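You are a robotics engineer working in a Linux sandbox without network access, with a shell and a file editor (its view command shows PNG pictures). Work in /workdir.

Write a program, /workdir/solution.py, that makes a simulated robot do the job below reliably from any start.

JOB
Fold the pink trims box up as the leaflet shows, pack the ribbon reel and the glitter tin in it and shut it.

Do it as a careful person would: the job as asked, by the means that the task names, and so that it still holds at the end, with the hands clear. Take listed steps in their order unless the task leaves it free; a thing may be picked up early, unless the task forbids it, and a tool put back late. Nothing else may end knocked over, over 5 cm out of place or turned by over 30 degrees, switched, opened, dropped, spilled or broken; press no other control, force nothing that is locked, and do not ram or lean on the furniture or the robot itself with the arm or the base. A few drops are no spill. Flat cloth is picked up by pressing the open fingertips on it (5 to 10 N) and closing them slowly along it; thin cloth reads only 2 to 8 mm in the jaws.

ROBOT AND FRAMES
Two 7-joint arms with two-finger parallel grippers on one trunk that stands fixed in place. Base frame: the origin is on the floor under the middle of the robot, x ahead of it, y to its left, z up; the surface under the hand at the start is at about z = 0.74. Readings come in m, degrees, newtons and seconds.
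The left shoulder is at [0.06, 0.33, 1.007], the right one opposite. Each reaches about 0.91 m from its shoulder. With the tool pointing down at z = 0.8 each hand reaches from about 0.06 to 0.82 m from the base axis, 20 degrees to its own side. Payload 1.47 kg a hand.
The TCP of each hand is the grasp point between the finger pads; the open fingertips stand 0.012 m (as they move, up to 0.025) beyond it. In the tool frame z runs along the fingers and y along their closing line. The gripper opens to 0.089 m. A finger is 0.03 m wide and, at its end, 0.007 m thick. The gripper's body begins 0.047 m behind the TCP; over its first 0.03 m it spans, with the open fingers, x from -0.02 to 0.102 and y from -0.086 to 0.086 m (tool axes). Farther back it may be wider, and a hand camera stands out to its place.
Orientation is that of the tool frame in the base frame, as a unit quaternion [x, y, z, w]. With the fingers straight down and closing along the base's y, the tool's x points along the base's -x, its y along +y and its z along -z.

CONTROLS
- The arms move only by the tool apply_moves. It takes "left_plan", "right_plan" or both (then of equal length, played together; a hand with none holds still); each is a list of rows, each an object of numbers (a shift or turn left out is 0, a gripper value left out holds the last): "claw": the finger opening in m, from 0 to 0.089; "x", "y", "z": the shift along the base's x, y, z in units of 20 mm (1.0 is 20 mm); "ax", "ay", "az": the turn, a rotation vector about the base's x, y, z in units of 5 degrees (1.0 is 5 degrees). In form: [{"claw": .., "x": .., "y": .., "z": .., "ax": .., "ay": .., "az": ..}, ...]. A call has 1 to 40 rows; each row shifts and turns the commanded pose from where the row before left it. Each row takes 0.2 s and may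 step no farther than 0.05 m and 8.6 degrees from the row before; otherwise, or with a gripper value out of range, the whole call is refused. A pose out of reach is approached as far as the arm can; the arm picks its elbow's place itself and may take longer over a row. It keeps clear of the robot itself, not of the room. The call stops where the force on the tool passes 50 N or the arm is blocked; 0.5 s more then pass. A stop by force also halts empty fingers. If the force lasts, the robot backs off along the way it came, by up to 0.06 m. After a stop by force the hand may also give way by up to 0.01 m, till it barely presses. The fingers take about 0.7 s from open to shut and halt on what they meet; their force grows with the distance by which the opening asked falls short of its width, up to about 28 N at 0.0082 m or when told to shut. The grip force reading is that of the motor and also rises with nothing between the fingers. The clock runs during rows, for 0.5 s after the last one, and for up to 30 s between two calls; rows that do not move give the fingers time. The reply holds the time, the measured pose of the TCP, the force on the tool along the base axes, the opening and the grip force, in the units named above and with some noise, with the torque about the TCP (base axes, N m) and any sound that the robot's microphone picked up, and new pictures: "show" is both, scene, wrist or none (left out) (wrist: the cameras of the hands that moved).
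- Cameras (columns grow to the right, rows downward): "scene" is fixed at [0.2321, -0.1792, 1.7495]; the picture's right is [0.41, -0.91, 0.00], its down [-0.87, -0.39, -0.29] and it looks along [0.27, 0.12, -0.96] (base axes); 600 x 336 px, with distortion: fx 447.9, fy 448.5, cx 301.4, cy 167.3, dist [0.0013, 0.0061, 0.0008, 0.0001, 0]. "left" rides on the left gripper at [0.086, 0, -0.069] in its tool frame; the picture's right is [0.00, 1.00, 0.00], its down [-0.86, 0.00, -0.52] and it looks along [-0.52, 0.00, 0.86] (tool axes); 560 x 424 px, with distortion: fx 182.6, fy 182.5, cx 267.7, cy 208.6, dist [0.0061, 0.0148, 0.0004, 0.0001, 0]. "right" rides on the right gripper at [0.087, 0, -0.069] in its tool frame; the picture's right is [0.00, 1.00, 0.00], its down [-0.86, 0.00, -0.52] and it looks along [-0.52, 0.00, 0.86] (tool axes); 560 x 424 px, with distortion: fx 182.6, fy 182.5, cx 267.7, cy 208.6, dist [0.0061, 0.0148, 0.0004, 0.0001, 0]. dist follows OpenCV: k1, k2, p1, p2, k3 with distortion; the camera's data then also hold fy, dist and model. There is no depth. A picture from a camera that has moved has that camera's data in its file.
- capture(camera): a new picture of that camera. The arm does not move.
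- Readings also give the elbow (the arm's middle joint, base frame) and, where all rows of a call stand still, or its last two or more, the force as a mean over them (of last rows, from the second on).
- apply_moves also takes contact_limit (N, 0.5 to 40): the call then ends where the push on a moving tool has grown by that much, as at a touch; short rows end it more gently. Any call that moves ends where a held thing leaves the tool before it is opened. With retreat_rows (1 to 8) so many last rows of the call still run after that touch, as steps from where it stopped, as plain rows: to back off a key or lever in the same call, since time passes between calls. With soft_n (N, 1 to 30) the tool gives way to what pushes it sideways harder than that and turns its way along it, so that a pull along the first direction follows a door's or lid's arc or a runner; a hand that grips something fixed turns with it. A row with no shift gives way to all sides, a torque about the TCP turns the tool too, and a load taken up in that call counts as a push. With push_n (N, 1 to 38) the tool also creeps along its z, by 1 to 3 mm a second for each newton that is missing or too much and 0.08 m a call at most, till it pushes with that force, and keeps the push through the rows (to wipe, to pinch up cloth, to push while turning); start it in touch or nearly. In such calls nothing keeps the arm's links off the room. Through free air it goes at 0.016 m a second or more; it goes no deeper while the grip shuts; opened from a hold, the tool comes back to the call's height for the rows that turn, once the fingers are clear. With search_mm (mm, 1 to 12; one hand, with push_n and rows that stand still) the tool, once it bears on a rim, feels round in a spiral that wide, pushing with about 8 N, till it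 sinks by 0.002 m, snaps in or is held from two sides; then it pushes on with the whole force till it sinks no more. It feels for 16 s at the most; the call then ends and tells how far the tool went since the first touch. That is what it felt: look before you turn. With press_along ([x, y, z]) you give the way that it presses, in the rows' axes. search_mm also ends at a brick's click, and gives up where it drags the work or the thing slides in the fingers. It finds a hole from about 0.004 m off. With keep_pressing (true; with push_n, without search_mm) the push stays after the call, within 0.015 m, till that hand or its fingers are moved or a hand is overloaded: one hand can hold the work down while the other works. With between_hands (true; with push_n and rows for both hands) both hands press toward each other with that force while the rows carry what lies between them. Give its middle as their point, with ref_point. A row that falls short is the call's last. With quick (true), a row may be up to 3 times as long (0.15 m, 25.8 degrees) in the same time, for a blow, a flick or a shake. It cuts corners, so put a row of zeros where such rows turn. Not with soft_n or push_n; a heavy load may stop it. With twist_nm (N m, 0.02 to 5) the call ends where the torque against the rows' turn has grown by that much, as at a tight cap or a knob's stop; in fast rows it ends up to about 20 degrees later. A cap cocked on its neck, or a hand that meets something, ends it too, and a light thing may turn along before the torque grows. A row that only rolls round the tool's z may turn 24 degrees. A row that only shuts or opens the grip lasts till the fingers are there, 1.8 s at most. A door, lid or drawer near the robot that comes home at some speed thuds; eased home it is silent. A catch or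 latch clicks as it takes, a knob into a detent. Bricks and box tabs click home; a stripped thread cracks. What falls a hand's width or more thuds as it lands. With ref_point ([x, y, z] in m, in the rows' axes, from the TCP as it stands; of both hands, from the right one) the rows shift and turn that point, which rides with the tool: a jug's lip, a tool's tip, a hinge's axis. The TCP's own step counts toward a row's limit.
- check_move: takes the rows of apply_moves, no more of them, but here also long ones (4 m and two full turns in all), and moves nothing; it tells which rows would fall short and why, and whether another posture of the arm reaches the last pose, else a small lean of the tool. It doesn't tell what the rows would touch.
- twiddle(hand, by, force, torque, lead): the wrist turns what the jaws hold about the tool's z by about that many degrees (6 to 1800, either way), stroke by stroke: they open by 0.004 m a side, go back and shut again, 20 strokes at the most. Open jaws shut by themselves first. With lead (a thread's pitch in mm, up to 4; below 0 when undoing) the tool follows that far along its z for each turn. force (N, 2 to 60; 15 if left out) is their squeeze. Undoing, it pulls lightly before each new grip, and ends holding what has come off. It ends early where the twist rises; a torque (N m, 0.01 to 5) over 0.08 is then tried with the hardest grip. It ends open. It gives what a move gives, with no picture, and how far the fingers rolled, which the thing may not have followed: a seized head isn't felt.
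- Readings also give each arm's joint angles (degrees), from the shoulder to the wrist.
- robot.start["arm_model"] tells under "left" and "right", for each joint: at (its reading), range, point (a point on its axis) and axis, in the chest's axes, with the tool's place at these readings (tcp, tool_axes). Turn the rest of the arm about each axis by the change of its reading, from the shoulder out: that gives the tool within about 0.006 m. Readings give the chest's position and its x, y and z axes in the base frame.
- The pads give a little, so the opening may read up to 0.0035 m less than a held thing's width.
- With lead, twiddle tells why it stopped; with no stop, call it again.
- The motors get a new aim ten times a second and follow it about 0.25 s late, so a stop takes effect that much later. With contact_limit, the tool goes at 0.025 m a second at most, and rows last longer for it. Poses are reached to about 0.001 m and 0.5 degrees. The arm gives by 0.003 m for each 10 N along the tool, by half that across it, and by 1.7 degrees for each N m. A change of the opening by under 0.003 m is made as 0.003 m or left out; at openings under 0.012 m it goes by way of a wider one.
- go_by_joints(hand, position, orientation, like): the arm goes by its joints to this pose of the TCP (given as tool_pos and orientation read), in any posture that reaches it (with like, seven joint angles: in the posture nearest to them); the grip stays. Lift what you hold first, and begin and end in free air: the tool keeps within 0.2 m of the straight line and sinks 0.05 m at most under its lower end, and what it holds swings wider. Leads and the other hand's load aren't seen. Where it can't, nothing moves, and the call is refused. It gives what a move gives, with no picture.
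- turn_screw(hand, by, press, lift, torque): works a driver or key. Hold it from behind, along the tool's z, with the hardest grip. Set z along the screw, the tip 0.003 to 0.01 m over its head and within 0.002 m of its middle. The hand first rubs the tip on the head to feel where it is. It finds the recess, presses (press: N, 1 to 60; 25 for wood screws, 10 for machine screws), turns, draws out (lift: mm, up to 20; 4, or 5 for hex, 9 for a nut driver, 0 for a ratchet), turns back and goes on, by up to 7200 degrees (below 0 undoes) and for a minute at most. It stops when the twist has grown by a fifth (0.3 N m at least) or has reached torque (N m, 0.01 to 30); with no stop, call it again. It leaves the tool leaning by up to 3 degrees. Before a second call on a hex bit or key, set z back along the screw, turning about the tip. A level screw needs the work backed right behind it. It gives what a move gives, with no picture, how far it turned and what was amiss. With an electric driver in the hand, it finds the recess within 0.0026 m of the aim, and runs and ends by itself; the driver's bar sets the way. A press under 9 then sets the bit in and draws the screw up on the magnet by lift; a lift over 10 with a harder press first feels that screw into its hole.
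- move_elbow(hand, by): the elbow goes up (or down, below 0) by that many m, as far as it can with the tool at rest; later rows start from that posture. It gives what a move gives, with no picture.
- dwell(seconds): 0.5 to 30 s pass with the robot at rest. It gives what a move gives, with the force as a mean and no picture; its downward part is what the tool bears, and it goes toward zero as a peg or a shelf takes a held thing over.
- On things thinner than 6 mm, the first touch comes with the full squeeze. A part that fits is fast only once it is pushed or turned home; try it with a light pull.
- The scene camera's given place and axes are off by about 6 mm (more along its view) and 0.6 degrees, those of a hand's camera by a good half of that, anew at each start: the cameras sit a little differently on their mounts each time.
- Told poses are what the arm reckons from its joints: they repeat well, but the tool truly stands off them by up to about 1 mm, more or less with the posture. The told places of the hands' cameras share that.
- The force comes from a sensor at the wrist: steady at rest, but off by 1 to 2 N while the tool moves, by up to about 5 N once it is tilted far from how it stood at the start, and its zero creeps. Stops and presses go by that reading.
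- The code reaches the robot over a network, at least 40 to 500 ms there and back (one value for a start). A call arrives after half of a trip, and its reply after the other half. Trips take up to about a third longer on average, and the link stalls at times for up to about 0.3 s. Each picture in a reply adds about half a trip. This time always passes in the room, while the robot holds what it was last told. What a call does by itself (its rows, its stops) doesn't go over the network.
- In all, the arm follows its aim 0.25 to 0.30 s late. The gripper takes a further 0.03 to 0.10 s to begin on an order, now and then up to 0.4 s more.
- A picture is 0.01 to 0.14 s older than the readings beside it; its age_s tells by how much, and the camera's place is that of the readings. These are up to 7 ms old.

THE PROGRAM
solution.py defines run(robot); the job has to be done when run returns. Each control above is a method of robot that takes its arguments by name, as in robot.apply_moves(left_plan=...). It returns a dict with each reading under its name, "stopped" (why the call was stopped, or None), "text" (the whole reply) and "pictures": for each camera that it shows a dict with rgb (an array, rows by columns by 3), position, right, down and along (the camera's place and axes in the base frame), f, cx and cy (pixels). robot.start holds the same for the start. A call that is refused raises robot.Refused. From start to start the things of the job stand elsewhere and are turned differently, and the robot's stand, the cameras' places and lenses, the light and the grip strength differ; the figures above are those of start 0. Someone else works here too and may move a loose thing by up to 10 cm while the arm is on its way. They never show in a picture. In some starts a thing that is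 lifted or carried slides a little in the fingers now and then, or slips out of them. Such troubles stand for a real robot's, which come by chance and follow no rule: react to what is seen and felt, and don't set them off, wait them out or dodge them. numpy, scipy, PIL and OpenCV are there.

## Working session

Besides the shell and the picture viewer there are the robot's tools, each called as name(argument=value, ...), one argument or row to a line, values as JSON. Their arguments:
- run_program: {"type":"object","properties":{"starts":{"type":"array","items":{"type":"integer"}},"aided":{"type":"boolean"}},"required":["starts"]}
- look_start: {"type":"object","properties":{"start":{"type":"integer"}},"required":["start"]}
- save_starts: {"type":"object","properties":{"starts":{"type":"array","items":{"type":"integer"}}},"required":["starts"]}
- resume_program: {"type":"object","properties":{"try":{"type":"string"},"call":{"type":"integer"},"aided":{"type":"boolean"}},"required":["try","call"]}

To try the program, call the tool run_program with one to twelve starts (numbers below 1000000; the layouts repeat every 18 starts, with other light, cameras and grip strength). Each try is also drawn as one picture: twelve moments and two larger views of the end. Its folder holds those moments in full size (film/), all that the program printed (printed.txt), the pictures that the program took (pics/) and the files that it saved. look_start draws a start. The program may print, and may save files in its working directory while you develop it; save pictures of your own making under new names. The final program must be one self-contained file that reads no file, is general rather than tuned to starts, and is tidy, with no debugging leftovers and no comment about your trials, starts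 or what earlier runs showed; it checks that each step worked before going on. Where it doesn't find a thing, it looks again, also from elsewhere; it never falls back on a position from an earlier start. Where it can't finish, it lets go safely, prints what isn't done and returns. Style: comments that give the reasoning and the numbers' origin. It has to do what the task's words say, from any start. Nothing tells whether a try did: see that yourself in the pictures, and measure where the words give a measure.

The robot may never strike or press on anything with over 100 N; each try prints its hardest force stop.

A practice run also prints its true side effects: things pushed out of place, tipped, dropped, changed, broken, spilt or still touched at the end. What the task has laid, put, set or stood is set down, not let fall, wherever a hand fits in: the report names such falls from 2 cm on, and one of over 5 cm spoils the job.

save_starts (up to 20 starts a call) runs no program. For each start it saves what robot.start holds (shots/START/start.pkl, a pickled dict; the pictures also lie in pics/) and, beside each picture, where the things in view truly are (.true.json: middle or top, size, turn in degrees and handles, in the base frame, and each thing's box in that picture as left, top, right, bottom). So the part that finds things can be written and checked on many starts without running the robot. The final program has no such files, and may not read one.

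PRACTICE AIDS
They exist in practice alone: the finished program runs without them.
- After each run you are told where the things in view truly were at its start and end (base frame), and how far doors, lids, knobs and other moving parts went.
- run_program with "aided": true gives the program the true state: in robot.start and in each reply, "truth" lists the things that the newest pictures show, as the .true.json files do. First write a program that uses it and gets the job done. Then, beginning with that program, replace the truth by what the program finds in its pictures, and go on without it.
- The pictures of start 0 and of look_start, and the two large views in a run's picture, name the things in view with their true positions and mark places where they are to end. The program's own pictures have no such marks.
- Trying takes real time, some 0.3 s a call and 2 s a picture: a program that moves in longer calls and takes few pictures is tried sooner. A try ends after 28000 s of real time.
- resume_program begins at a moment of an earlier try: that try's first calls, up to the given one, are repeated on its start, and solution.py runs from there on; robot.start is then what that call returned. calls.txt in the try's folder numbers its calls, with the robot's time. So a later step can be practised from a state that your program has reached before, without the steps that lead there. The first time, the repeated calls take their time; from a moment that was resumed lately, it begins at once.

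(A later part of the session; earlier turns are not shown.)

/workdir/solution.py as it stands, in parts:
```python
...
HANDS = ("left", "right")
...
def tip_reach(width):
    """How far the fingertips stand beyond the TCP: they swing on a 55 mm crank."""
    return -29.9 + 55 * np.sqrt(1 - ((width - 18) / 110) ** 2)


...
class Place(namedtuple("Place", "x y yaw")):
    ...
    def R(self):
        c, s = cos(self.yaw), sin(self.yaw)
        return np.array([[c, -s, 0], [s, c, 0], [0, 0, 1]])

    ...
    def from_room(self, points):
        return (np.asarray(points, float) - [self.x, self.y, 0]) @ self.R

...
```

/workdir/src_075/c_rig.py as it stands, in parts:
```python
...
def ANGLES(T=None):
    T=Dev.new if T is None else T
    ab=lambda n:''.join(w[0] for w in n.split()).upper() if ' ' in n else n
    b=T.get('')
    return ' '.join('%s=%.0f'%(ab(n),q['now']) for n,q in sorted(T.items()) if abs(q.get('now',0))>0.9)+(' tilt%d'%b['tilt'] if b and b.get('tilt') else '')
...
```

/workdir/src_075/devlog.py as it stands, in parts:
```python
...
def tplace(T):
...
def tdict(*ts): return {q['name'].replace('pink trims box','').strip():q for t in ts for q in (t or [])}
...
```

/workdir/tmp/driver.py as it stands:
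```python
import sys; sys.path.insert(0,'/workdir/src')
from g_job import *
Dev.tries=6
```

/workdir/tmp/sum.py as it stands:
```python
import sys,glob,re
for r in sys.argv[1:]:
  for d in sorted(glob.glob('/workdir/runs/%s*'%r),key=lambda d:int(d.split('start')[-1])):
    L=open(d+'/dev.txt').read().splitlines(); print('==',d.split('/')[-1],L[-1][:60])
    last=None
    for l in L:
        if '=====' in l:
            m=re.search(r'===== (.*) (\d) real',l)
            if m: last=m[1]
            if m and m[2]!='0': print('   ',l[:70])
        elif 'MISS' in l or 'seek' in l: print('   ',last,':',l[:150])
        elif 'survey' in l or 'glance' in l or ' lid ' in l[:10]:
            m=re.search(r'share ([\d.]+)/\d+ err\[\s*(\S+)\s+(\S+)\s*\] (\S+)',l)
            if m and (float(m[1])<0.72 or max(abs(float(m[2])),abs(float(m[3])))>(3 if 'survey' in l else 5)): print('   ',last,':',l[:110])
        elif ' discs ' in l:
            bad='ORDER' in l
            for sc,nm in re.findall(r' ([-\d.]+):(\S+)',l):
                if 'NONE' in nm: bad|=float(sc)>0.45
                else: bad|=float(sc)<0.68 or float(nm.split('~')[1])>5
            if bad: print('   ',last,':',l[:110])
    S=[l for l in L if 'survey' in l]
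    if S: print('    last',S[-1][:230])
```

```bash
cd /workdir; cp solution.py tmp/built_075.py; cp tmp/driver.py solution.py; cat runs/076_start308/printed.txt; echo; cat runs/076_start307/printed.txt; ls runs/076_start308; cat src/d_plan.py
```

```text
While trying to roll the inner wall over: the inner wall did not come home.
While trying to roll the inner wall over: the inner wall did not come home.
While trying to roll the inner wall over: the left hand was stopped: stopped in row 20 (left hand): the force on the tool passed its limit at 57 N (the readings are from after the stop); the commanded pose is now the measured one.
While trying to roll the inner wall over: the left hand was stopped: stopped in row 17 (left hand): the force on the tool passed its limit at 60 N (the readings are from after the stop); the commanded pose is now the measured one.
While trying to roll the inner wall over: the left hand was stopped: stopped in row 20 (left hand): the force on the tool passed its limit at 58 N (the readings are from after the stop); the commanded pose is now the measured one.
Stopped: 6 attempts to roll the inner wall over failed. Not done: roll the inner wall over; press the tabs into their slots; fold up the right lid wing; fold up the left lid wing; fold up the lid flap; pack the ribbon reel; pack the glitter tin; shut the lid.

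While trying to shut the lid: the lid met something on its way down.
While trying to shut the lid: the flap or a wing landed on a wall.
While trying to shut the lid: the flap or a wing landed on a wall.
While trying to shut the lid: the flap or a wing landed on a wall.
While trying to shut the lid: the flap or a wing landed on a wall.
While trying to shut the lid: the flap or a wing landed on a wall.
Stopped: 6 attempts to shut the lid failed. Not done: shut the lid.
calls.txt
film
film.png
pics
printed.txt
solution.py
from c_rig import *

# ---------------------------------------------------------------------------------------
# Choosing hands and postures, and getting there.

SWIVELS = (0, -35, 35, -65, 65)
# Where each hand waits: on its own side, above everything but the leaflet.
PARKS = {"left": (300, 350, 230), "right": (240, -560, 230)}
GOOD = 35.0  # so many degrees or mm to spare are as good as any more


class Room:
    """What stands in the way: the leaflet, and upright blocks (place, half sizes, height)."""

    def __init__(self):
        self.leaflet = None
        self.table_front = 0.0  # the table is known to reach so near to the robot
        self.blocks = {"mast": (Place(-95, 0, 0), (35, 35), 1500),
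                       "left pedestal": (Place(60, 330, 0), (60, 60), 250),
                       "right pedestal": (Place(60, -330, 0), (60, 60), 250)}

    def gaps(self, points):
        """How far each point is from the nearest of them."""
        gap = np.inf
        for place, half, height in self.blocks.values():
            beyond = np.abs(place.from_room(points)) - [*half, height]
            gap = np.minimum(gap, np.linalg.norm(np.maximum(beyond, 0), axis=-1) + np.minimum(beyond.max(-1), 0))
        if self.leaflet:
            # The sheet leans back on a stand, so all behind it counts as solid.
            local = self.leaflet.from_room(points)
            before = local @ unit(np.cross(LEAFLET_RISE, V))
            gap = np.minimum(gap, np.maximum.reduce(
                [before, np.abs(local[..., 1]) - LEAFLET_HALF, local[..., 2] - LEAFLET_RISE[2]]))
        return gap


# One way of doing a thing: poses in the box frame, what the doer needs to know of it, a
# handicap in degrees or mm to spare, and how many last poses come after the hold has ended.
Option = namedtuple("Option", "ways detail handicap alone", defaults=[None, 0.0, 0])
Choice = namedtuple("Choice", "hand option joints")
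Plan = namedtuple("Plan", "work hold spare")


class Planner:
    def __init__(self, rig, room):
        self.rig, self.room = rig, room
        self.out = list(HANDS)  # the hands that are away from their waiting places
        self.latest = None  # the hand and swivel last brought out
        self.failed = []  # those with which the present step has gone wrong
        self.parks = {}
        for hand in HANDS:
            way = tips_at(PARKS[hand], upright(U), OPEN)
            self.parks[hand] = way, rig.arms[hand].solve(way.p, way.R, 0)[0][0]

    def postures(self, hand, box, options, swivels):
        """All options that a hand can follow with one of the swivels, coming from its waiting
        place: their numbers, first joint angles, what they have to spare, handicaps and balls."""
        arm = self.rig.arms[hand]
        numbers = np.tile(np.arange(len(options)), len(swivels))
        swivels = np.repeat(swivels, len(options))
        p, R, width = (np.array([[way[i] for way in option.ways] for option in options])[numbers]
                       for i in range(3))
        joints, ease = arm.solve(box.to_room(p), box.R @ R, np.repeat(swivels, width.shape[1]))
        joints, ease = joints.reshape(*width.shape, 7), ease.reshape(width.shape).min(1)
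        # Neighbouring poses must not lie on the two sides of a joint's dead zone.
        fit = (ease > 0) & (np.abs(np.diff(joints, axis=1)).max((1, 2), initial=0) < 120)
        # An elbow that is swung out stays on its side: where this model takes the upper arm
        # through the upright, the robot goes round it and winds the first joint to its end.
        fit &= (swivels == 0) | (joints[..., 1].min(1) * joints[..., 1].max(1) > 0)
        numbers, swivels, width, joints, ease = (values[fit] for values in (numbers, swivels, width, joints, ease))

        parts = np.linspace(0.3, 0.85, 4)[:, None]
        path = np.concatenate([self.parks[hand][1] * (1 - parts) + joints[:, :1] * parts, joints], 1)
        balls = arm.balls(path, np.pad(width, [(0, 0), (4, 0)], "edge").ravel())
        waiting = self.rig.arms[other(hand)].balls(self.parks[other(hand)][1], OPEN)
        room = np.minimum.reduce([(self.room.gaps(balls) - ARM_RADII)[:, :-SHOULDER_BALLS].min(1),
                                  (balls[..., 2] - ARM_RADII)[:, FINGER_BALLS:].min(1),
                                  gaps(balls, BERTHS, waiting, BERTHS)])
        # The balls are a little larger than the robot, so a gap of nothing still has some to spare.
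        spare = np.minimum(np.minimum(GOOD, ease), 2 * room.reshape(path.shape[:2]).min(1) + 15)
        handicaps = np.array([options[number].handicap + 0.08 * abs(swivel) + 12 * self.failed.count((hand, swivel))
                              for number, swivel in zip(numbers, swivels)])
        return numbers, joints[:, 0], spare, handicaps, balls.reshape(*path.shape[:2], len(ARM_RADII), 3)

    def choose(self, box, works, holds=None, pairing=None, hands=HANDS):
        """Pick a working hand and one of `works`, and for the other hand one of `holds`, so that
        both have the most to spare. `pairing(work, points)` gives a further handicap for
        holding at each of the points."""
        best, plan = -np.inf, Plan(None, None, 0)
        if holds is not None:
            # Card that juts out over the table's edge cannot be pressed on.
            holds = [hold for hold in holds if hold.detail.side
                     or box.to_room(hold.detail.point)[0] > self.room.table_front]
            if not holds:
                return plan
        for hand in hands:
            numbers, joints, spare, handicaps, balls = self.postures(hand, box, works, SWIVELS)
            holding = None
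            for i in np.argsort(handicaps - spare)[:16]:
                if spare[i] - handicaps[i] <= best or spare[i] <= 0:
                    continue
                work = Choice(hand, works[numbers[i]], joints[i])
                if holds is None:
                    best, plan = spare[i] - handicaps[i], Plan(work, None, spare[i])
                    continue
                holding = holding or self.postures(other(hand), box, holds, SWIVELS[:3])
                hold_numbers, hold_joints, hold_spare, hold_handicaps, hold_balls = holding
                shared = balls[i, :balls.shape[1] - work.option.alone]
                apart = gaps(hold_balls[:, -1], BERTHS, shared, np.tile(BERTHS, len(shared)))
                least = np.minimum(np.minimum(hold_spare, spare[i]), 1.5 * apart)
                scores = np.where(least > 0, least - handicaps[i] - hold_handicaps, -np.inf)
                if pairing:
                    scores -= pairing(work.option.detail, np.array([hold.detail.point for hold in holds]))[hold_numbers]
                if scores.max(initial=-np.inf) > best:
                    top = scores.argmax()
                    hold = Choice(other(hand), holds[hold_numbers[top]], hold_joints[top])
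                    best, plan = scores[top], Plan(work, hold, least[top])
        self.score = best  #DEV
        return plan

    def rise(self, hand, height):
        """Lift a hand until all of it is so high: straight up, unless the arm has to draw in."""
        for slope in (0, 0.4, 0.8):
            pose = self.rig.pose(hand)
            short = height - underside(pose)
            inward = unit((self.rig.arms[hand].points[0] - pose.p) * [1, 1, 0])
            try:
                if short > 10:
                    self.rig.shift(hand, short * (Z + slope * inward))
                return
            except Miss:
                if self.rig.reading["stopped"]:
                    raise

    def travel(self, hand, way, joints):
        """Go by the joints; if the robot finds no way, go in two halves."""
        try:
            self.rig.jump(hand, way, joints)
        except Miss:
            if self.rig.reading["stopped"]:
                raise
            middle = (self.rig.joints(hand) + joints) / 2
            p, R, *_ = self.rig.arms[hand].forward(middle)
            self.rig.jump(hand, Way(p[0] + 40 * Z, R[0], way.width), middle)
            self.rig.jump(hand, way, joints)

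    def withdraw(self, height, keep=None):
        """Send the hands back to their waiting places, the last to come going first."""
        for hand in [hand for hand in self.out[::-1] if hand != keep]:
            self.rise(hand, height)
            self.travel(hand, *self.parks[hand])
            self.out.remove(hand)

    def enter(self, box, choice):
        """Bring a hand from its waiting place to the first pose of its option."""
        if choice is None:
            raise Miss("no posture of the arms reaches there")
        way = box.carry(choice.option.ways[0])
        if abs(way.width - self.rig.aim[choice.hand].width) > 0.6:
            self.rig.shift(choice.hand, 0, way.width)
        self.out.append(choice.hand)
        self.latest = choice.hand, round(choice.joints[2])
        self.travel(choice.hand, way, choice.joints)
```

run_program(
  starts=[307,308,311],
  aided=true,
)

```text
start 307: the program ran to its end; ended at 1053 s after 447 calls; force stops 0; side effects: none; picture: runs/077_start307/film.png
truly, at the start (base frame, m): pink trims box middle [0.593, -0.159, 0.741], turned 144.0 degrees; ribbon reel middle [0.617, 0.14, 0.755], turned 53.0 degrees; pink trims box inside top [0.592, -0.16, 0.743], turned 144.0 degrees; glitter tin middle [0.545, 0.194, 0.754], turned 53.0 degrees; ribbon board middle [0.581, 0.167, 0.743], turned 53.0 degrees; pink trims box right back ear middle [0.441, -0.169, 0.741], turned to 0.0 degrees (shut 90.0, open 0.0); pink trims box right lid wing middle [0.393, -0.253, 0.741], turned to 0.0 degrees (shut 90.0, open 0.0); pink trims box right side middle [0.498, -0.089, 0.741], turned to -0.0 degrees (shut 90.0, open 0.0); pink trims box back wall middle [0.536, -0.238, 0.741], turned to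 -0.0 degrees (shut 90.0, open 0.0); pink trims box right front ear middle [0.555, -0.011, 0.741], turned to -0.0 degrees (shut 90.0, open 0.0); pink trims box lid middle [0.481, -0.314, 0.741], turned to -0.0 degrees (shut 90.0, open 0.0); pink trims box lid flap middle [0.429, -0.385, 0.741], turned to 0.0 degrees (shut 90.0, open 0.0); pink trims box left back ear middle [0.632, -0.307, 0.741], turned to 0.0 degrees (shut 90.0, open 0.0); pink trims box left lid wing middle [0.566, -0.379, 0.741], turned to 0.0 degrees (shut 90.0, open 0.0); pink trims box front wall middle [0.651, -0.079, 0.741], turned to -0.0 degrees (shut 90.0, open 0.0); pink trims box inner wall middle [0.686, -0.031, 0.741], turned to -0.0 degrees (shut 90.0, open 0.0)
truly, at the end (base frame, m): pink trims box middle [0.59, -0.021, 0.741], turned -160.0 degrees; ribbon board middle [0.581, 0.167, 0.743], turned 53.0 degrees; pink trims box wall top middle [0.567, 0.043, 0.795], turned to 82.2 degrees (shut 90.0, open 0.0)
truly, parts that move: pink trims box right back ear turns from 90 (shut) to 0 (open) degrees: 0 at the start, 0 to 162 on the way, 90.9 at the end; pink trims box right lid wing turns from 90 (shut) to 0 (open) degrees: 0 at the start, 0 to 172 on the way, 98.4 at the end; pink trims box right side turns from 90 (shut) to 0 (open) degrees: -0 at the start, -0 to 127.2 on the way, 89.7 at the end; pink trims box back wall turns from 90 (shut) to 0 (open) degrees: -0 at the start, -0.1 to 90.5 on the way, 87.8 at the end; pink trims box right front ear turns from 90 (shut) to 0 (open) degrees: -0 at the start, -0 to 143 on the way, 89.6 at the end; pink trims box lid turns from 90 (shut) to 0 (open) degrees: -0 at the start, -0.1 to 93.3 on the way, 93.3 at the end; pink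 trims box lid flap turns from 90 (shut) to 0 (open) degrees: 0 at the start, 0 to 129.1 on the way, 86.6 at the end; pink trims box left back ear turns from 90 (shut) to 0 (open) degrees: 0 at the start, 0 to 159.7 on the way, 90.8 at the end
The box is folded, packed and shut.

start 308: the program ran to its end; ended at 1035 s after 429 calls; force stops 0; side effects: none; picture: runs/077_start308/film.png
truly, at the start (base frame, m): pink trims box middle [0.459, -0.156, 0.741], turned 169.0 degrees; ribbon reel middle [0.476, 0.114, 0.755], turned -115.0 degrees; pink trims box inside top [0.458, -0.157, 0.743], turned 169.0 degrees; glitter tin middle [0.557, 0.076, 0.754], turned -115.0 degrees; pink trims box back wall middle [0.44, -0.252, 0.741], turned to -0.0 degrees (shut 90.0, open 0.0); pink trims box right side middle [0.343, -0.133, 0.741], turned to -0.0 degrees (shut 90.0, open 0.0); ribbon board middle [0.517, 0.095, 0.743], turned -115.0 degrees; pink trims box right back ear middle [0.325, -0.229, 0.741], turned to 0.0 degrees (shut 90.0, open 0.0); pink trims box front wall middle [0.477, -0.059, 0.741], turned to -0.0 degrees (shut 90.0, open 0.0); pink trims box left side middle [0.575, -0.178, 0.741], turned to -0.0 degrees (shut 90.0, open 0.0); pink trims box right front ear middle [0.361, -0.038, 0.741], turned to -0.0 degrees (shut 90.0, open 0.0); pink trims box wall top middle [0.483, -0.03, 0.741], turned to -0.0 degrees (shut 90.0, open 0.0); pink trims box left back ear middle [0.556, -0.273, 0.741], turned to 0.0 degrees (shut 90.0, open 0.0); pink trims box lid middle [0.423, -0.343, 0.741], turned to 0.0 degrees (shut 90.0, open 0.0); pink trims box inner wall middle [0.488, -0.001, 0.741], turned to -0.0 degrees (shut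 90.0, open 0.0); pink trims box right lid wing middle [0.317, -0.327, 0.741], turned to 0.0 degrees (shut 90.0, open 0.0)
truly, at the end (base frame, m): pink trims box middle [0.459, -0.188, 0.741], turned -180.0 degrees; ribbon reel middle [0.425, -0.187, 0.752], turned -115.0 degrees; pink trims box inside top [0.459, -0.19, 0.743], turned -180.0 degrees; glitter tin middle [0.496, -0.187, 0.751], turned -115.0 degrees; pink trims box right back ear middle [0.397, -0.256, 0.768], turned to 90.5 degrees (shut 90.0, open 0.0); ribbon board middle [0.517, 0.095, 0.743], turned -115.0 degrees; pink trims box back wall middle [0.46, -0.261, 0.768], turned to 87.8 degrees (shut 90.0, open 0.0); pink trims box right lid wing middle [0.375, -0.193, 0.773], turned to 98.7 degrees (shut 90.0, open 0.0); pink trims box right side middle [0.368, -0.189, 0.768], turned to 89.7 degrees (shut 90.0, open 0.0)
truly, parts that move: pink trims box back wall turns from 90 (shut) to 0 (open) degrees: -0 at the start, -0.2 to 90.5 on the way, 87.8 at the end; pink trims box right side turns from 90 (shut) to 0 (open) degrees: -0 at the start, -0 to 129.2 on the way, 89.7 at the end; pink trims box right back ear turns from 90 (shut) to 0 (open) degrees: 0 at the start, 0 to 160.2 on the way, 90.5 at the end; pink trims box front wall turns from 90 (shut) to 0 (open) degrees: -0 at the start, -0 to 89.9 on the way, 89.5 at the end; pink trims box left side turns from 90 (shut) to 0 (open) degrees: -0 at the start, -0 to 131.4 on the way, 89.6 at the end; pink trims box right front ear turns from 90 (shut) to 0 (open) degrees: -0 at the start, -0 to 135.5 on the way, 89.6 at the end; pink trims box wall top turns from 90 (shut) to 0 (open) degrees: -0 at the start, -0 to 96.9 on the way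, 82 at the end; pink trims box left back ear turns from 90 (shut) to 0 (open) degrees: 0 at the start, 0 to 158.8 on the way, 90.5 at the end
The box is folded, packed and shut.

start 311: the program ran to its end; ended at 1122 s after 476 calls; force stops 0; side effects: none; picture: runs/077_start311/film.png
truly, at the start (base frame, m): pink trims box middle [0.46, -0.197, 0.741], turned -34.0 degrees; ribbon reel middle [0.433, 0.257, 0.755], turned -150.0 degrees; pink trims box inside top [0.461, -0.196, 0.743], turned -34.0 degrees; glitter tin middle [0.478, 0.179, 0.754], turned -150.0 degrees; ribbon board middle [0.456, 0.218, 0.743], turned -150.0 degrees; pink trims box front wall middle [0.405, -0.278, 0.741], turned to -0.0 degrees (shut 90.0, open 0.0); pink trims box left side middle [0.362, -0.131, 0.741], turned to -0.0 degrees (shut 90.0, open 0.0); pink trims box wall top middle [0.388, -0.303, 0.741], turned to -0.0 degrees (shut 90.0, open 0.0); pink trims box left front ear middle [0.308, -0.212, 0.741], turned to -0.0 degrees (shut 90.0, open 0.0); pink trims box back wall middle [0.515, -0.116, 0.741], turned to -0.0 degrees (shut 90.0, open 0.0); pink trims box inner wall middle [0.372, -0.328, 0.741], turned to 0.0 degrees (shut 90.0, open 0.0); pink trims box left back ear middle [0.417, -0.05, 0.741], turned to 0.0 degrees (shut 90.0, open 0.0); pink trims box right side middle [0.558, -0.263, 0.741], turned to -0.0 degrees (shut 90.0, open 0.0); pink trims box right front ear middle [0.503, -0.344, 0.741], turned to -0.0 degrees (shut 90.0, open 0.0); pink trims box right back ear middle [0.613, -0.182, 0.741], turned to 0.0 degrees (shut 90.0, open 0.0); pink trims box left lid wing middle [0.48, 0.024, 0.741], turned to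 0.0 degrees (shut 90.0, open 0.0)
truly, at the end (base frame, m): pink trims box middle [0.456, -0.156, 0.741], turned -40.0 degrees; ribbon board middle [0.456, 0.218, 0.743], turned -150.0 degrees; pink trims box wall top middle [0.412, -0.209, 0.795], turned to 82.7 degrees (shut 90.0, open 0.0); pink trims box right front ear middle [0.46, -0.248, 0.768], turned to 89.6 degrees (shut 90.0, open 0.0); pink trims box front wall middle [0.41, -0.211, 0.768], turned to 89.5 degrees (shut 90.0, open 0.0); pink trims box inner wall middle [0.415, -0.206, 0.769], turned to 96.5 degrees (shut 90.0, open 0.0)
truly, parts that move: pink trims box front wall turns from 90 (shut) to 0 (open) degrees: -0 at the start, -0 to 89.9 on the way, 89.5 at the end; pink trims box left side turns from 90 (shut) to 0 (open) degrees: -0 at the start, -0 to 130.3 on the way, 89.6 at the end; pink trims box wall top turns from 90 (shut) to 0 (open) degrees: -0 at the start, -0 to 97 on the way, 82.7 at the end; pink trims box left front ear turns from 90 (shut) to 0 (open) degrees: -0 at the start, -0 to 142.2 on the way, 89.6 at the end; pink trims box back wall turns from 90 (shut) to 0 (open) degrees: -0 at the start, -0.2 to 90.5 on the way, 87.8 at the end; pink trims box inner wall turns from 90 (shut) to 0 (open) degrees: 0 at the start, 0 to 108.2 on the way, 96.5 at the end; pink trims box left back ear turns from 90 (shut) to 0 (open) degrees: 0 at the start, 0 to 160.3 on the way, 91 at the end; pink trims box right side turns from 90 (shut) to 0 (open) degrees: -0 at the start, -0 to 131 on the way, 89.6 at the end
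The box is folded, packed and shut.
```

```bash
cd /workdir; python tmp/sum.py 077 | grep -v "^    last" | cut -c1-200; head -c 1500 runs/076_start308/calls.txt; echo; ls runs/076_start308/pics | wc -l; ls runs/076_start308/pics | head -20
```

```text
== 077_start307 #447 ===== end real 1761 sim 1053
    pack the ribbon reel : #344 discs loose 2  0.88:tin~4.1 0.73:reel~6.8
    pack the glitter tin : #365 discs loose 1  0.88:tin~5.4 0.27:NONE(729,6)
    pack the glitter tin : #374 glance 596 -4 159.7 share 0.65/106 err[1.5 0.7] -0.1
    shut the lid : #404 glance 597 -34 201.2 share 0.63/160 err[-1.9  5.3] 1.2
== 077_start308 #429 ===== end real 1676 sim 1034
    pack the ribbon reel : #339 glance 459 -66 179.8 share 0.66/100 err[2.  0.6] 0.1
== 077_start311 #476 ===== end real 1976 sim 1122
    #50 ===== fold up a side 1 real 195 sim 118
    fold in the right back ear : #146 glance 462 -121 399.8 share 0.71/115 err[ 0.3 -1. ] 0.1
    roll the inner wall over : #249 glance 463 -122 399.9 share 0.63/175 err[ 1.7 -0.6] 0.4
    pack the glitter tin : #403 glance 460 -211 358.9 share 0.66/99 err[-1.2 -0.1] -0.0
    shut the lid : #416 glance 462 -212 359.0 share 0.70/184 err[ 0.6 -1.2] 0.1
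1 3.5 s go_by_joints
2 7.5 s go_by_joints
3 7.7 s capture
4 11.4 s go_by_joints
5 11.7 s capture
6 14.9 s go_by_joints
7 18.9 s go_by_joints
8 19.2 s capture
9 23.4 s go_by_joints
10 27.1 s go_by_joints
11 27.3 s capture
12 30.3 s go_by_joints
13 33.5 s go_by_joints
14 33.7 s capture
15 37.0 s go_by_joints
16 40.2 s go_by_joints
17 40.4 s capture
18 43.8 s go_by_joints
19 48.5 s go_by_joints
20 48.7 s capture
21 56.2 s go_by_joints
22 56.4 s capture
23 59.5 s go_by_joints
24 59.7 s capture
25 66.0 s go_by_joints
26 67.6 s apply_moves
27 70.1 s go_by_joints
28 70.3 s capture
29 71.5 s apply_moves
30 74.7 s apply_moves
31 76.4 s apply_moves
32 77.8 s apply_moves
33 80.2 s go_by_joints
34 80.5 s capture
35 82.5 s apply_moves
36 84.0 s apply_moves
37 87.3 s apply_moves
38 88.7 s apply_moves
39 90.1 s apply_moves
40 94.9 s apply_moves
41 107.7 s dwell
42 110.9 s apply_moves
43 112.4 s apply_moves
44 115.0 s go_by_joints
45 116.6 s apply_moves
46 118.9 s go_by_joints
47 119.1 s capture
48 121.0 s apply_moves
49 123.8 s go_by_joints
50 124.1 s capture
51 130.5 s go_by_joints
52 132.2 s apply_moves
53 135.3 s go_by_joints
54 135.5 s capture
55 136.9 s apply_moves
56 140.1 s apply_moves
57 141.7 s apply_moves
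58 143.1 s apply_moves
59 145.5 s go_by_joints
60 145.8 s capture
61 146.9 s apply_moves
62 148.3 s apply_moves
63 151.6 s apply_moves
64 153.1 s apply_moves
65 154.4 s apply_moves
66 159.3 s apply_moves
67 172.0 s dwell
68 175.2 s apply_moves
69 176.9 s apply_moves
70 180.0 s go
128
000_left.json
000_left.png
000_right.json
000_right.png
000_scene.json
000_scene.png
004_scene.json
004_scene.png
006_left.json
006_left.png
010_left.json
010_left.png
014_left.json
014_left.png
018_right.json
018_right.png
022_right.json
022_right.png
026_right.json
026_right.png
```

```bash
cd /workdir; cat tmp/sh.sh; tmp/sh.sh runs/077_start308 "raise the front wall" "right lid wing" 220
```

```text
#!/bin/bash
# sh.sh run from to
awk "/$2/,/$3/" /workdir/runs/$1/dev.txt | grep -v jump | sed 's/LBE=[0-9]* //; s/RBE=[0-9]* //; s/; the commanded pose is now the measured one//; s/the force on the tool passed its limit at/LIMIT/; s/(the readings are from after the stop)//; s/stopped in row/row/; s/the held thing left the tool/LEFT/; s/ (left hand)//; s/ (right hand)//' | cut -c1-${4:-170}awk: fatal: cannot open file `/workdir/runs/runs/077_start308/dev.txt' for reading: No such file or directory
```

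```bash
cd /workdir; tmp/sh.sh 077_start308 "raise the front wall" "right lid wing" 220; awk 'NR>175 && NR<260' runs/076_start308/calls.txt | tr '\n' ';' | sed 's/go_by_joints/J/g; s/apply_moves/M/g; s/capture/C/g'; ls runs/076_start308/pics/*.png | tail -45 | xargs -n1 basename | tr '\n' ' '
```

```text
#168 ===== raise the front wall 0 real 556 sim 400
#168 plan left hinge[ 15.  -71.5] along[-1. -0.] cam[-1. -0.] score 14 spare 26 hold [91.5  0.  26. ] z[  0. -53. -85.] x[  0.  85. -53.]
#170   r tip[141.6 440.  220.1] e[-0.2  0.3 -0.2] F[0.  0.  0.1] w56
#172 glance 460 -153 169.2 share 0.97/87 err[-0.3 -0.5] -0.2
#173   r tip[94.1  0.4 71.2] e[-0.4  0.5  0.2] F[ 0.9 -0.2 -0.6] w56
#174   r tip[94.5  0.3 25.7] e[-0.   0.3 -0.3] F[ 0.6 -0.2 -0.7] w56
#175   r tip[91.5 -0.3 25.6] e[-0.  -0.3 -0.2] F[ 0.9 -0.3 -0.7] w3
#176   l tip[ 248.5 -466.1  229.7] e[-0.5 -0.2 -0.2] F[0.3 0.5 0.4] w89
#178 glance 457 -154 169.2 share 0.87/98 err[2.5 0. ] -0.2
#179   l tip[  11.7 -145.8  119.2] e[ 0.4 -0.5 -0.1] F[ 0.3  0.6 -0.2] w89
#180   l tip[  11.7 -148.8   60.5] e[ 0.5 -0.4  0.2] F[0.4 0.5 0.1] w89
#181   l tip[  10.9 -149.5   13.6] e[-0.3 -1.2  0.3] F[0.7 0.3 0.3] w89
#182   l tip[  11.7 -146.6    5.7] e[ 0.5 -0.3 -0. ] F[0.3 0.3 0. ] w89
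#183   l tip[  11.7 -146.9    5.6] e[ 0.5 -0.5  0.7] F[0.5 0.1 2.1] w89
#184   l tip[  10.9 -138.     5.6] e[-0.3 -1.6  0.3] F[-0.1 -1.   0.5] w89
#185   l tip[  11.3 -136.8    5.6] e[ 0.  -2.   0.3] F[-0.9 -2.5 -0.1] w89
#186   l tip[ 15.4 -30.2 119.2] e[ 0.3 -0.5  0.3] F[ 0.7 -1.  -0.1] w89
#187   l tip[  14.8 -120.2   63.5] e[-0.2  0.1 -0. ] F[0.6 0.6 0.1] w89
#188   l tip[  15.1 -120.7  149.1] e[ 0.1 -0.5 -0.3] F[ 0.6  0.6 -0.1] w89
#190   r tip[91.5  0.5 26.6] e[-0.  -0.2 -0.3] F[ 0.5 -0.2 -0.6] w46
#191   r tip[ 91.6   0.9 131.5] e[0.1 0.2 0.3] F[ 0.6 -0.5 -0.7] w46
#194   r tip[141.1 439.6 229.7] e[-0.6 -0.1 -0.2] F[ 0.1  0.1 -0.2] w89
#196 survey 459 -154 169.4 share 0.90/421 err[ 0.2 -0.1] -0.0 | FW=40/37 WT=-/5 RS=77/77 RBE=93/93 RFE=78/78 LS=77/77 LBE=92/92 LFE=81/83 | best 40:0 20:-400 10:-736
#196 ===== roll the inner wall over 0 real 641 sim 456
#196 plan left  score 27 spare 31 hold [91.5  0.  26. ] z[  0. -53. -85.] x[  0.  85. -53.]
#198   r tip[140.8 438.7 220.4] e[-0.  -0.4 -0. ] F[ 0.  -0.1 -0.3] w56
#200 glance 459 -154 169.2 share 0.94/84 err[-0.1 -0.6] -0.2
#201   r tip[94.3 -0.4 70.2] e[-0.2 -0.4 -0.9] F[ 0.5 -0.5 -0.5] w56
#202   r tip[94.9  0.3 25.8] e[ 0.4  0.4 -0.3] F[ 0.6 -0.3 -0.8] w56
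#203   r tip[91.6 -0.1 25.7] e[ 0.1 -0.  -0.2] F[ 0.4 -0.4 -1. ] w3
#204   l tip[ 248.6 -466.4  217.8] e[-0.3  0.   0.1] F[0.4 1.1 0.2] w0
#206 glance 457 -156 169.2 share 0.90/138 err[1.4 0.9] -0.0
#207   l tip[  -0.2 -181.5  130.5] e[-0.2  0.1  0.2] F[0.6 0.5 0.3] w0
#208   l tip[  0.  -51.2  53.1] e[-0.  15.7 44.1] F[0.4 2.6 2.2] w51 FW=86 IW=28 LFE=89 LS=88 RFE=89 RS=90 WT=85 box[ 0.9 -0.1]
#209   l tip[  0.5 -58.1   4.6] e[ 0.5  0.3 -1. ] F[1.1 2.8 1.5] w35 FW=89 IW=55 LFE=90 LS=90 RFE=90 RS=90 WT=97 box[ 0.6 -1.2]
#210   l tip[ -0.  -67.9   5.7] e[-0.1  0.5  0.2] F[1.3 2.3 1.4] w9
#211   l tip[  0.  -68.    5.7] e[-0.1  0.4  0.2] F[0.9 1.7 0.6] w9 FW=90 IW=109 LFE=90 LS=88 RFE=90 RS=90 WT=72 box[ 0.9 -0.4]
#212   l tip[ -0.7 -68.   64. ] e[-0.7  0.   0. ] F[0.5 0.5 0.6] w0
#213   l tip[ -0.5 -67.6  56.6] e[-0.5  0.5 14.6] F[ 0.2 -0.5  1.6] w0 FW=90 IW=97 LFE=90 LS=89 RFE=90 RS=90 WT=82 box[0.7 0.9] :: heard: click, click row 3: TOUCH
#214   l tip[  0.5 -68.4 163. ] e[ 1.1 -0.8 -0.8] F[0.6 0.6 0.6] w0
#216   r tip[91.4  0.7 26.8] e[-0.2  0.1 -0.1] F[ 0.3 -0.4 -0.9] w46
#217   r tip[ 90.5   0.5 166.7] e[-1.  -0.1  0.2] F[ 0.6 -0.5 -1.1] w46
#220   r tip[141.4 438.9 230. ] e[ 0.5 -0.2  0.1] F[-0.1  0.1 -0.3] w89
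#222 survey 459 -154 169.1 share 0.94/407 err[-0.4 -0.5] -0.1 | FW=88/90 WT=82/82 IW=97/97 RS=90/90 RBE=91/93 RFE=90/? LS=90/89 LBE=92/92 LFE=90/90 | best 88/82/97/90/90/90/90:0 65/54/15:-898 65/54/38:-922
#222 ===== fold up the right lid wing 0 real 773 sim 521
176 421.2 s C;177 422.4 s M;178 423.9 s M;179 427.2 s M;180 428.7 s M;181 430.4 s M;182 431.8 s M;183 436.4 s M;184 439.2 s M;185 441.5 s M;186 443.7 s J;187 445.7 s M;188 447.2 s M;189 450.7 s J;190 451.0 s C;191 452.6 s M;192 456.1 s J;193 456.4 s C;194 459.9 s J;195 461.3 s M;196 464.9 s J;197 465.2 s C;198 466.6 s M;199 470.1 s M;200 473.2 s M;201 474.8 s M;202 477.0 s J;203 477.3 s C;204 478.5 s M;205 487.4 s M;206 492.4 s M;207 494.6 s M;208 496.6 s M;209 501.2 s M;210 502.9 s M;211 504.6 s M;212 507.9 s J;213 509.9 s M;214 511.5 s M;215 515.2 s J;216 515.5 s C;217 517.1 s M;218 519.8 s J;219 520.1 s C;220 523.8 s J;221 525.3 s M;222 529.0 s J;223 529.3 s C;224 530.7 s M;225 533.3 s M;226 536.3 s M;227 538.3 s M;228 540.7 s J;229 541.0 s C;230 542.2 s M;231 551.6 s M;232 554.9 s M;233 558.1 s M;234 560.1 s M;235 562.1 s M;236 563.8 s M;237 565.6 s M;238 568.1 s J;239 570.2 s M;240 571.8 s M;241 575.7 s J;242 576.0 s C;243 578.0 s M;244 580.9 s J;245 581.1 s C;246 585.0 s J;247 586.4 s M;248 588.5 s J;249 588.8 s C;250 590.2 s M;251 592.9 s M;252 595.9 s M;253 597.1 s M;254 599.5 s J;255 599.8 s C;256 601.0 s M;257 609.9 s M;258 614.7 s M;259 616.7 s M;095_right.png 100_right.png 106_left.png 118_scene.png 121_right.png 126_left.png 133_right.png 144_scene.png 147_right.png 151_right.png 158_left.png 170_scene.png 173_right.png 177_left.png 184_right.png 195_scene.png 198_right.png 202_right.png 209_left.png 224_scene.png 227_right.png 231_right.png 238_left.png 252_scene.png 255_right.png 259_right.png 265_left.png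 279_scene.png 282_right.png 286_right.png 292_left.png 305_scene.png 308_right.png 312_right.png 318_left.png 331_scene.png 334_right.png 338_right.png 344_left.png 355_scene.png 358_right.png 362_right.png 368_left.png 379_scene.png 382_right.png 
```

```bash
cd /workdir; cat > tmp/probe.py <<'E'
import sys; sys.path.insert(0,'/workdir/src')
from g_job import *
def run(robot):
    s=robot.start
    rs=[robot.capture(camera=c) for c in ('scene','left','right')]
    T=tdict(*[r.get('truth') for r in rs]); B=tplace(T)
    print('box',np.array(B),ANGLES(T))
    print(s['text'].split('chest')[0][-0:][:0],[l for l in s['text'].split('\n') if not l.startswith(('time','left_','right_','chest'))])
    for h in HANDS:
        p=np.array(s[h+'_tool_pos'])*1000-740*Z; R=Rotation.from_quat(s[h+'_orientation']).as_matrix(); w=s[h+'_width']*1000
        print(h,'tip',B.from_room(p+R[:,2]*tip_reach(w)),'z',(B.R.T@R[:,2]*100).round(),'x',(B.R.T@R[:,0]*100).round(),'w',w,'F',np.array(s[h+'_wrist_force'])@B.R,s[h+'_joint angles'])
E
cp tmp/probe.py solution.py
```

```text
(no output)
```

resume_program(
  try="076_start308",
  call=204,
  aided=true,
)

```text
start 308: the program ran to its end; ended at 480 s after 3 calls; force stops 0; side effects: trims box right side is still touched; picture: runs/078_start308/film.png
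truly, at the start (base frame, m): pink trims box middle [0.459, -0.156, 0.741], turned 169.0 degrees; ribbon reel middle [0.476, 0.114, 0.755], turned -115.0 degrees; pink trims box inside top [0.458, -0.157, 0.743], turned 169.0 degrees; glitter tin middle [0.557, 0.076, 0.754], turned -115.0 degrees; pink trims box back wall middle [0.44, -0.252, 0.741], turned to -0.0 degrees (shut 90.0, open 0.0); pink trims box right side middle [0.343, -0.133, 0.741], turned to -0.0 degrees (shut 90.0, open 0.0); ribbon board middle [0.517, 0.095, 0.743], turned -115.0 degrees; pink trims box right back ear middle [0.325, -0.229, 0.741], turned to 0.0 degrees (shut 90.0, open 0.0); pink trims box front wall middle [0.477, -0.059, 0.741], turned to -0.0 degrees (shut 90.0, open 0.0); pink trims box left side middle [0.575, -0.178, 0.741], turned to -0.0 degrees (shut 90.0, open 0.0); pink trims box right front ear middle [0.361, -0.038, 0.741], turned to -0.0 degrees (shut 90.0, open 0.0); pink trims box wall top middle [0.483, -0.03, 0.741], turned to -0.0 degrees (shut 90.0, open 0.0); pink trims box left back ear middle [0.556, -0.273, 0.741], turned to 0.0 degrees (shut 90.0, open 0.0); pink trims box lid middle [0.423, -0.343, 0.741], turned to 0.0 degrees (shut 90.0, open 0.0); pink trims box inner wall middle [0.488, -0.001, 0.741], turned to -0.0 degrees (shut 90.0, open 0.0); pink trims box right lid wing middle [0.317, -0.327, 0.741], turned to 0.0 degrees (shut 90.0, open 0.0)
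truly, at the end (base frame, m): pink trims box middle [0.457, -0.154, 0.742], turned 170.0 degrees; ribbon reel middle [0.476, 0.114, 0.755], turned -115.0 degrees; pink trims box inside top [0.457, -0.156, 0.743], turned 170.0 degrees; glitter tin middle [0.557, 0.076, 0.754], turned -115.0 degrees; pink trims box right side middle [0.367, -0.138, 0.769], turned to 89.3 degrees (shut 90.0, open 0.0); pink trims box right back ear middle [0.384, -0.209, 0.769], turned to 92.0 degrees (shut 90.0, open 0.0); pink trims box right front ear middle [0.408, -0.073, 0.769], turned to 83.5 degrees (shut 90.0, open 0.0); pink trims box inner wall middle [0.482, -0.014, 0.789], turned to 1.3 degrees (shut 90.0, open 0.0); pink trims box back wall middle [0.44, -0.251, 0.742], turned to -0.0 degrees (shut 90.0, open 0.0); pink trims box wall top middle [0.479, -0.035, 0.769], turned to 13.3 degrees (shut 90.0, open 0.0); pink trims box front wall middle [0.474, -0.06, 0.755], turned to 28.3 degrees (shut 90.0, open 0.0); ribbon board middle [0.517, 0.095, 0.743], turned -115.0 degrees; pink trims box left back ear middle [0.513, -0.232, 0.774], turned to 92.7 degrees (shut 90.0, open 0.0); pink trims box left front ear middle [0.538, -0.095, 0.774], turned to 83.0 degrees (shut 90.0, open 0.0); pink trims box right lid wing middle [0.318, -0.327, 0.743], turned to 0.2 degrees (shut 90.0, open 0.0); pink trims box left side middle [0.553, -0.171, 0.768], turned to 77.6 degrees (shut 90.0, open 0.0)
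truly, parts that move: pink trims box back wall turns from 90 (shut) to 0 (open) degrees: -0 at the start, -0.1 to 0.2 on the way, -0 at the end; pink trims box right side turns from 90 (shut) to 0 (open) degrees: -0 at the start, -0 to 128 on the way, 89.3 at the end; pink trims box right back ear turns from 90 (shut) to 0 (open) degrees: 0 at the start, 0 to 159.1 on the way, 92 at the end; pink trims box front wall turns from 90 (shut) to 0 (open) degrees: -0 at the start, -0 to 73.2 on the way, 28.3 at the end; pink trims box left side turns from 90 (shut) to 0 (open) degrees: -0 at the start, -0 to 131.7 on the way, 77.6 at the end; pink trims box right front ear turns from 90 (shut) to 0 (open) degrees: -0 at the start, -0 to 134.1 on the way, 83.5 at the end; pink trims box wall top turns from 90 (shut) to 0 (open) degrees: -0 at the start, -0 to 26.6 on the way, 13.3 at the end; pink trims box left back ear turns from 90 (shut) to 0 (open) degrees: 0 at the start, 0 to 159.9 on the way, 92.7 at the end
box [ 457.2 -154.2  169.9] FW=28 IW=1 LBE=93 LFE=83 LS=78 RBE=92 RFE=84 RS=89 WT=13
 ["left joints allow a turn about the tool's z of: [180.0, -180.0]"]
left tip [   0.6 -180.6  130.3] z [ -0.  34. -94.] x [-100.   -0.   -0.] w 0.0 F [0.5 0.4 0.4] [28.4, 11.1, 0.1, 118.7, 26.5, 46.8, 0.9]
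right tip [91.5 -0.4 26.1] z [ -0. -53. -85.] x [ -1.  85. -53.] w 3.0 F [ 0.4 -0.3 -0.6] [26.4, -2.3, -2.6, 157.9, 79.6, 26.2, 49.7]
```

resume_program(
  try="076_start308",
  call=205,
  aided=true,
)

```text
start 308: the program ran to its end; ended at 489 s after 3 calls; force stops 0; side effects: trims box inner is still touched; trims box right side is still touched; picture: runs/079_start308/film.png
truly, at the start (base frame, m): pink trims box middle [0.459, -0.156, 0.741], turned 169.0 degrees; ribbon reel middle [0.476, 0.114, 0.755], turned -115.0 degrees; pink trims box inside top [0.458, -0.157, 0.743], turned 169.0 degrees; glitter tin middle [0.557, 0.076, 0.754], turned -115.0 degrees; pink trims box back wall middle [0.44, -0.252, 0.741], turned to -0.0 degrees (shut 90.0, open 0.0); pink trims box right side middle [0.343, -0.133, 0.741], turned to -0.0 degrees (shut 90.0, open 0.0); ribbon board middle [0.517, 0.095, 0.743], turned -115.0 degrees; pink trims box right back ear middle [0.325, -0.229, 0.741], turned to 0.0 degrees (shut 90.0, open 0.0); pink trims box front wall middle [0.477, -0.059, 0.741], turned to -0.0 degrees (shut 90.0, open 0.0); pink trims box left side middle [0.575, -0.178, 0.741], turned to -0.0 degrees (shut 90.0, open 0.0); pink trims box right front ear middle [0.361, -0.038, 0.741], turned to -0.0 degrees (shut 90.0, open 0.0); pink trims box wall top middle [0.483, -0.03, 0.741], turned to -0.0 degrees (shut 90.0, open 0.0); pink trims box left back ear middle [0.556, -0.273, 0.741], turned to 0.0 degrees (shut 90.0, open 0.0); pink trims box lid middle [0.423, -0.343, 0.741], turned to 0.0 degrees (shut 90.0, open 0.0); pink trims box inner wall middle [0.488, -0.001, 0.741], turned to -0.0 degrees (shut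 90.0, open 0.0); pink trims box right lid wing middle [0.317, -0.327, 0.741], turned to 0.0 degrees (shut 90.0, open 0.0)
truly, at the end (base frame, m): pink trims box middle [0.457, -0.154, 0.742], turned 170.0 degrees; ribbon reel middle [0.476, 0.114, 0.755], turned -115.0 degrees; pink trims box inside top [0.457, -0.156, 0.743], turned 170.0 degrees; glitter tin middle [0.557, 0.076, 0.754], turned -115.0 degrees; pink trims box right side middle [0.367, -0.139, 0.769], turned to 89.8 degrees (shut 90.0, open 0.0); pink trims box inner wall middle [0.471, -0.078, 0.801], turned to 82.6 degrees (shut 90.0, open 0.0); pink trims box wall top middle [0.475, -0.054, 0.789], turned to 22.5 degrees (shut 90.0, open 0.0); pink trims box right back ear middle [0.384, -0.21, 0.769], turned to 92.0 degrees (shut 90.0, open 0.0); pink trims box front wall middle [0.472, -0.069, 0.764], turned to 56.0 degrees (shut 90.0, open 0.0); pink trims box right front ear middle [0.408, -0.075, 0.768], turned to 87.5 degrees (shut 90.0, open 0.0); pink trims box left front ear middle [0.537, -0.095, 0.773], turned to 82.4 degrees (shut 90.0, open 0.0); pink trims box left side middle [0.552, -0.171, 0.768], turned to 78.5 degrees (shut 90.0, open 0.0); pink trims box back wall middle [0.44, -0.251, 0.742], turned to -0.1 degrees (shut 90.0, open 0.0); pink trims box left back ear middle [0.512, -0.232, 0.774], turned to 92.6 degrees (shut 90.0, open 0.0); pink trims box right lid wing middle [0.318, -0.327, 0.742], turned to 0.2 degrees (shut 90.0, open 0.0); pink trims box lid middle [0.424, -0.343, 0.742], turned to 0.1 degrees (shut 90.0, open 0.0)
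truly, parts that move: pink trims box back wall turns from 90 (shut) to 0 (open) degrees: -0 at the start, -0.1 to -0 on the way, -0.1 at the end; pink trims box right side turns from 90 (shut) to 0 (open) degrees: -0 at the start, -0 to 89.8 on the way, 89.8 at the end; pink trims box right back ear turns from 90 (shut) to 0 (open) degrees: 0 at the start, 0 to 92 on the way, 92 at the end; pink trims box front wall turns from 90 (shut) to 0 (open) degrees: -0 at the start, -0 to 56.5 on the way, 56 at the end; pink trims box left side turns from 90 (shut) to 0 (open) degrees: -0 at the start, -0 to 78.6 on the way, 78.5 at the end; pink trims box right front ear turns from 90 (shut) to 0 (open) degrees: -0 at the start, -0 to 87.5 on the way, 87.5 at the end; pink trims box wall top turns from 90 (shut) to 0 (open) degrees: -0 at the start, -0 to 22.5 on the way, 22.5 at the end; pink trims box left back ear turns from 90 (shut) to 0 (open) degrees: 0 at the start, 0 to 92.7 on the way, 92.6 at the end
box [ 456.8 -154.3  170. ] FW=56 IW=83 LBE=93 LFE=82 LS=78 RBE=92 RFE=88 RS=90 WT=22
 ["left joints allow a turn about the tool's z of: [240.0, -150.0]"]
left tip [  0.4 -51.7  52.2] z [  0. -38. -93.] x [-100.    0.   -0.] w 50.3 F [1.1 0.3 2.3] [59.5, 47.7, -9.2, 72.6, -9.6, 75.5, 46.0]
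right tip [90.8 -0.2 25.9] z [ -0. -53. -85.] x [ -0.  85. -53.] w 3.3 F [-0.2 -0.5 -0.6] [26.2, -2.2, -2.7, 157.8, 79.2, 26.6, 49.9]
```

```bash
cd /workdir; ls runs/079_start308/pics runs/078_start308/pics; python - <<'E'
import cv2,glob,numpy as np
fs=sorted(glob.glob('/workdir/runs/078_start308/pics/*.png'))[-2:]+sorted(glob.glob('/workdir/runs/079_start308/pics/*.png'))[-2:]
ims=[cv2.resize(cv2.imread(f),None,fx=1.6,fy=1.6,interpolation=cv2.INTER_CUBIC) for f in fs]
print(fs)
cv2.imwrite('/workdir/m.png',np.vstack([np.hstack(ims[:2]),np.hstack(ims[2:])]))
E
```

```text
runs/078_start308/pics:
243_scene.json
243_scene.png
244_left.json
244_left.png
245_right.json
245_right.png

runs/079_start308/pics:
245_scene.json
245_scene.png
246_left.json
246_left.png
247_right.json
247_right.png
['/workdir/runs/078_start308/pics/244_left.png', '/workdir/runs/078_start308/pics/245_right.png', '/workdir/runs/079_start308/pics/246_left.png', '/workdir/runs/079_start308/pics/247_right.png']
```

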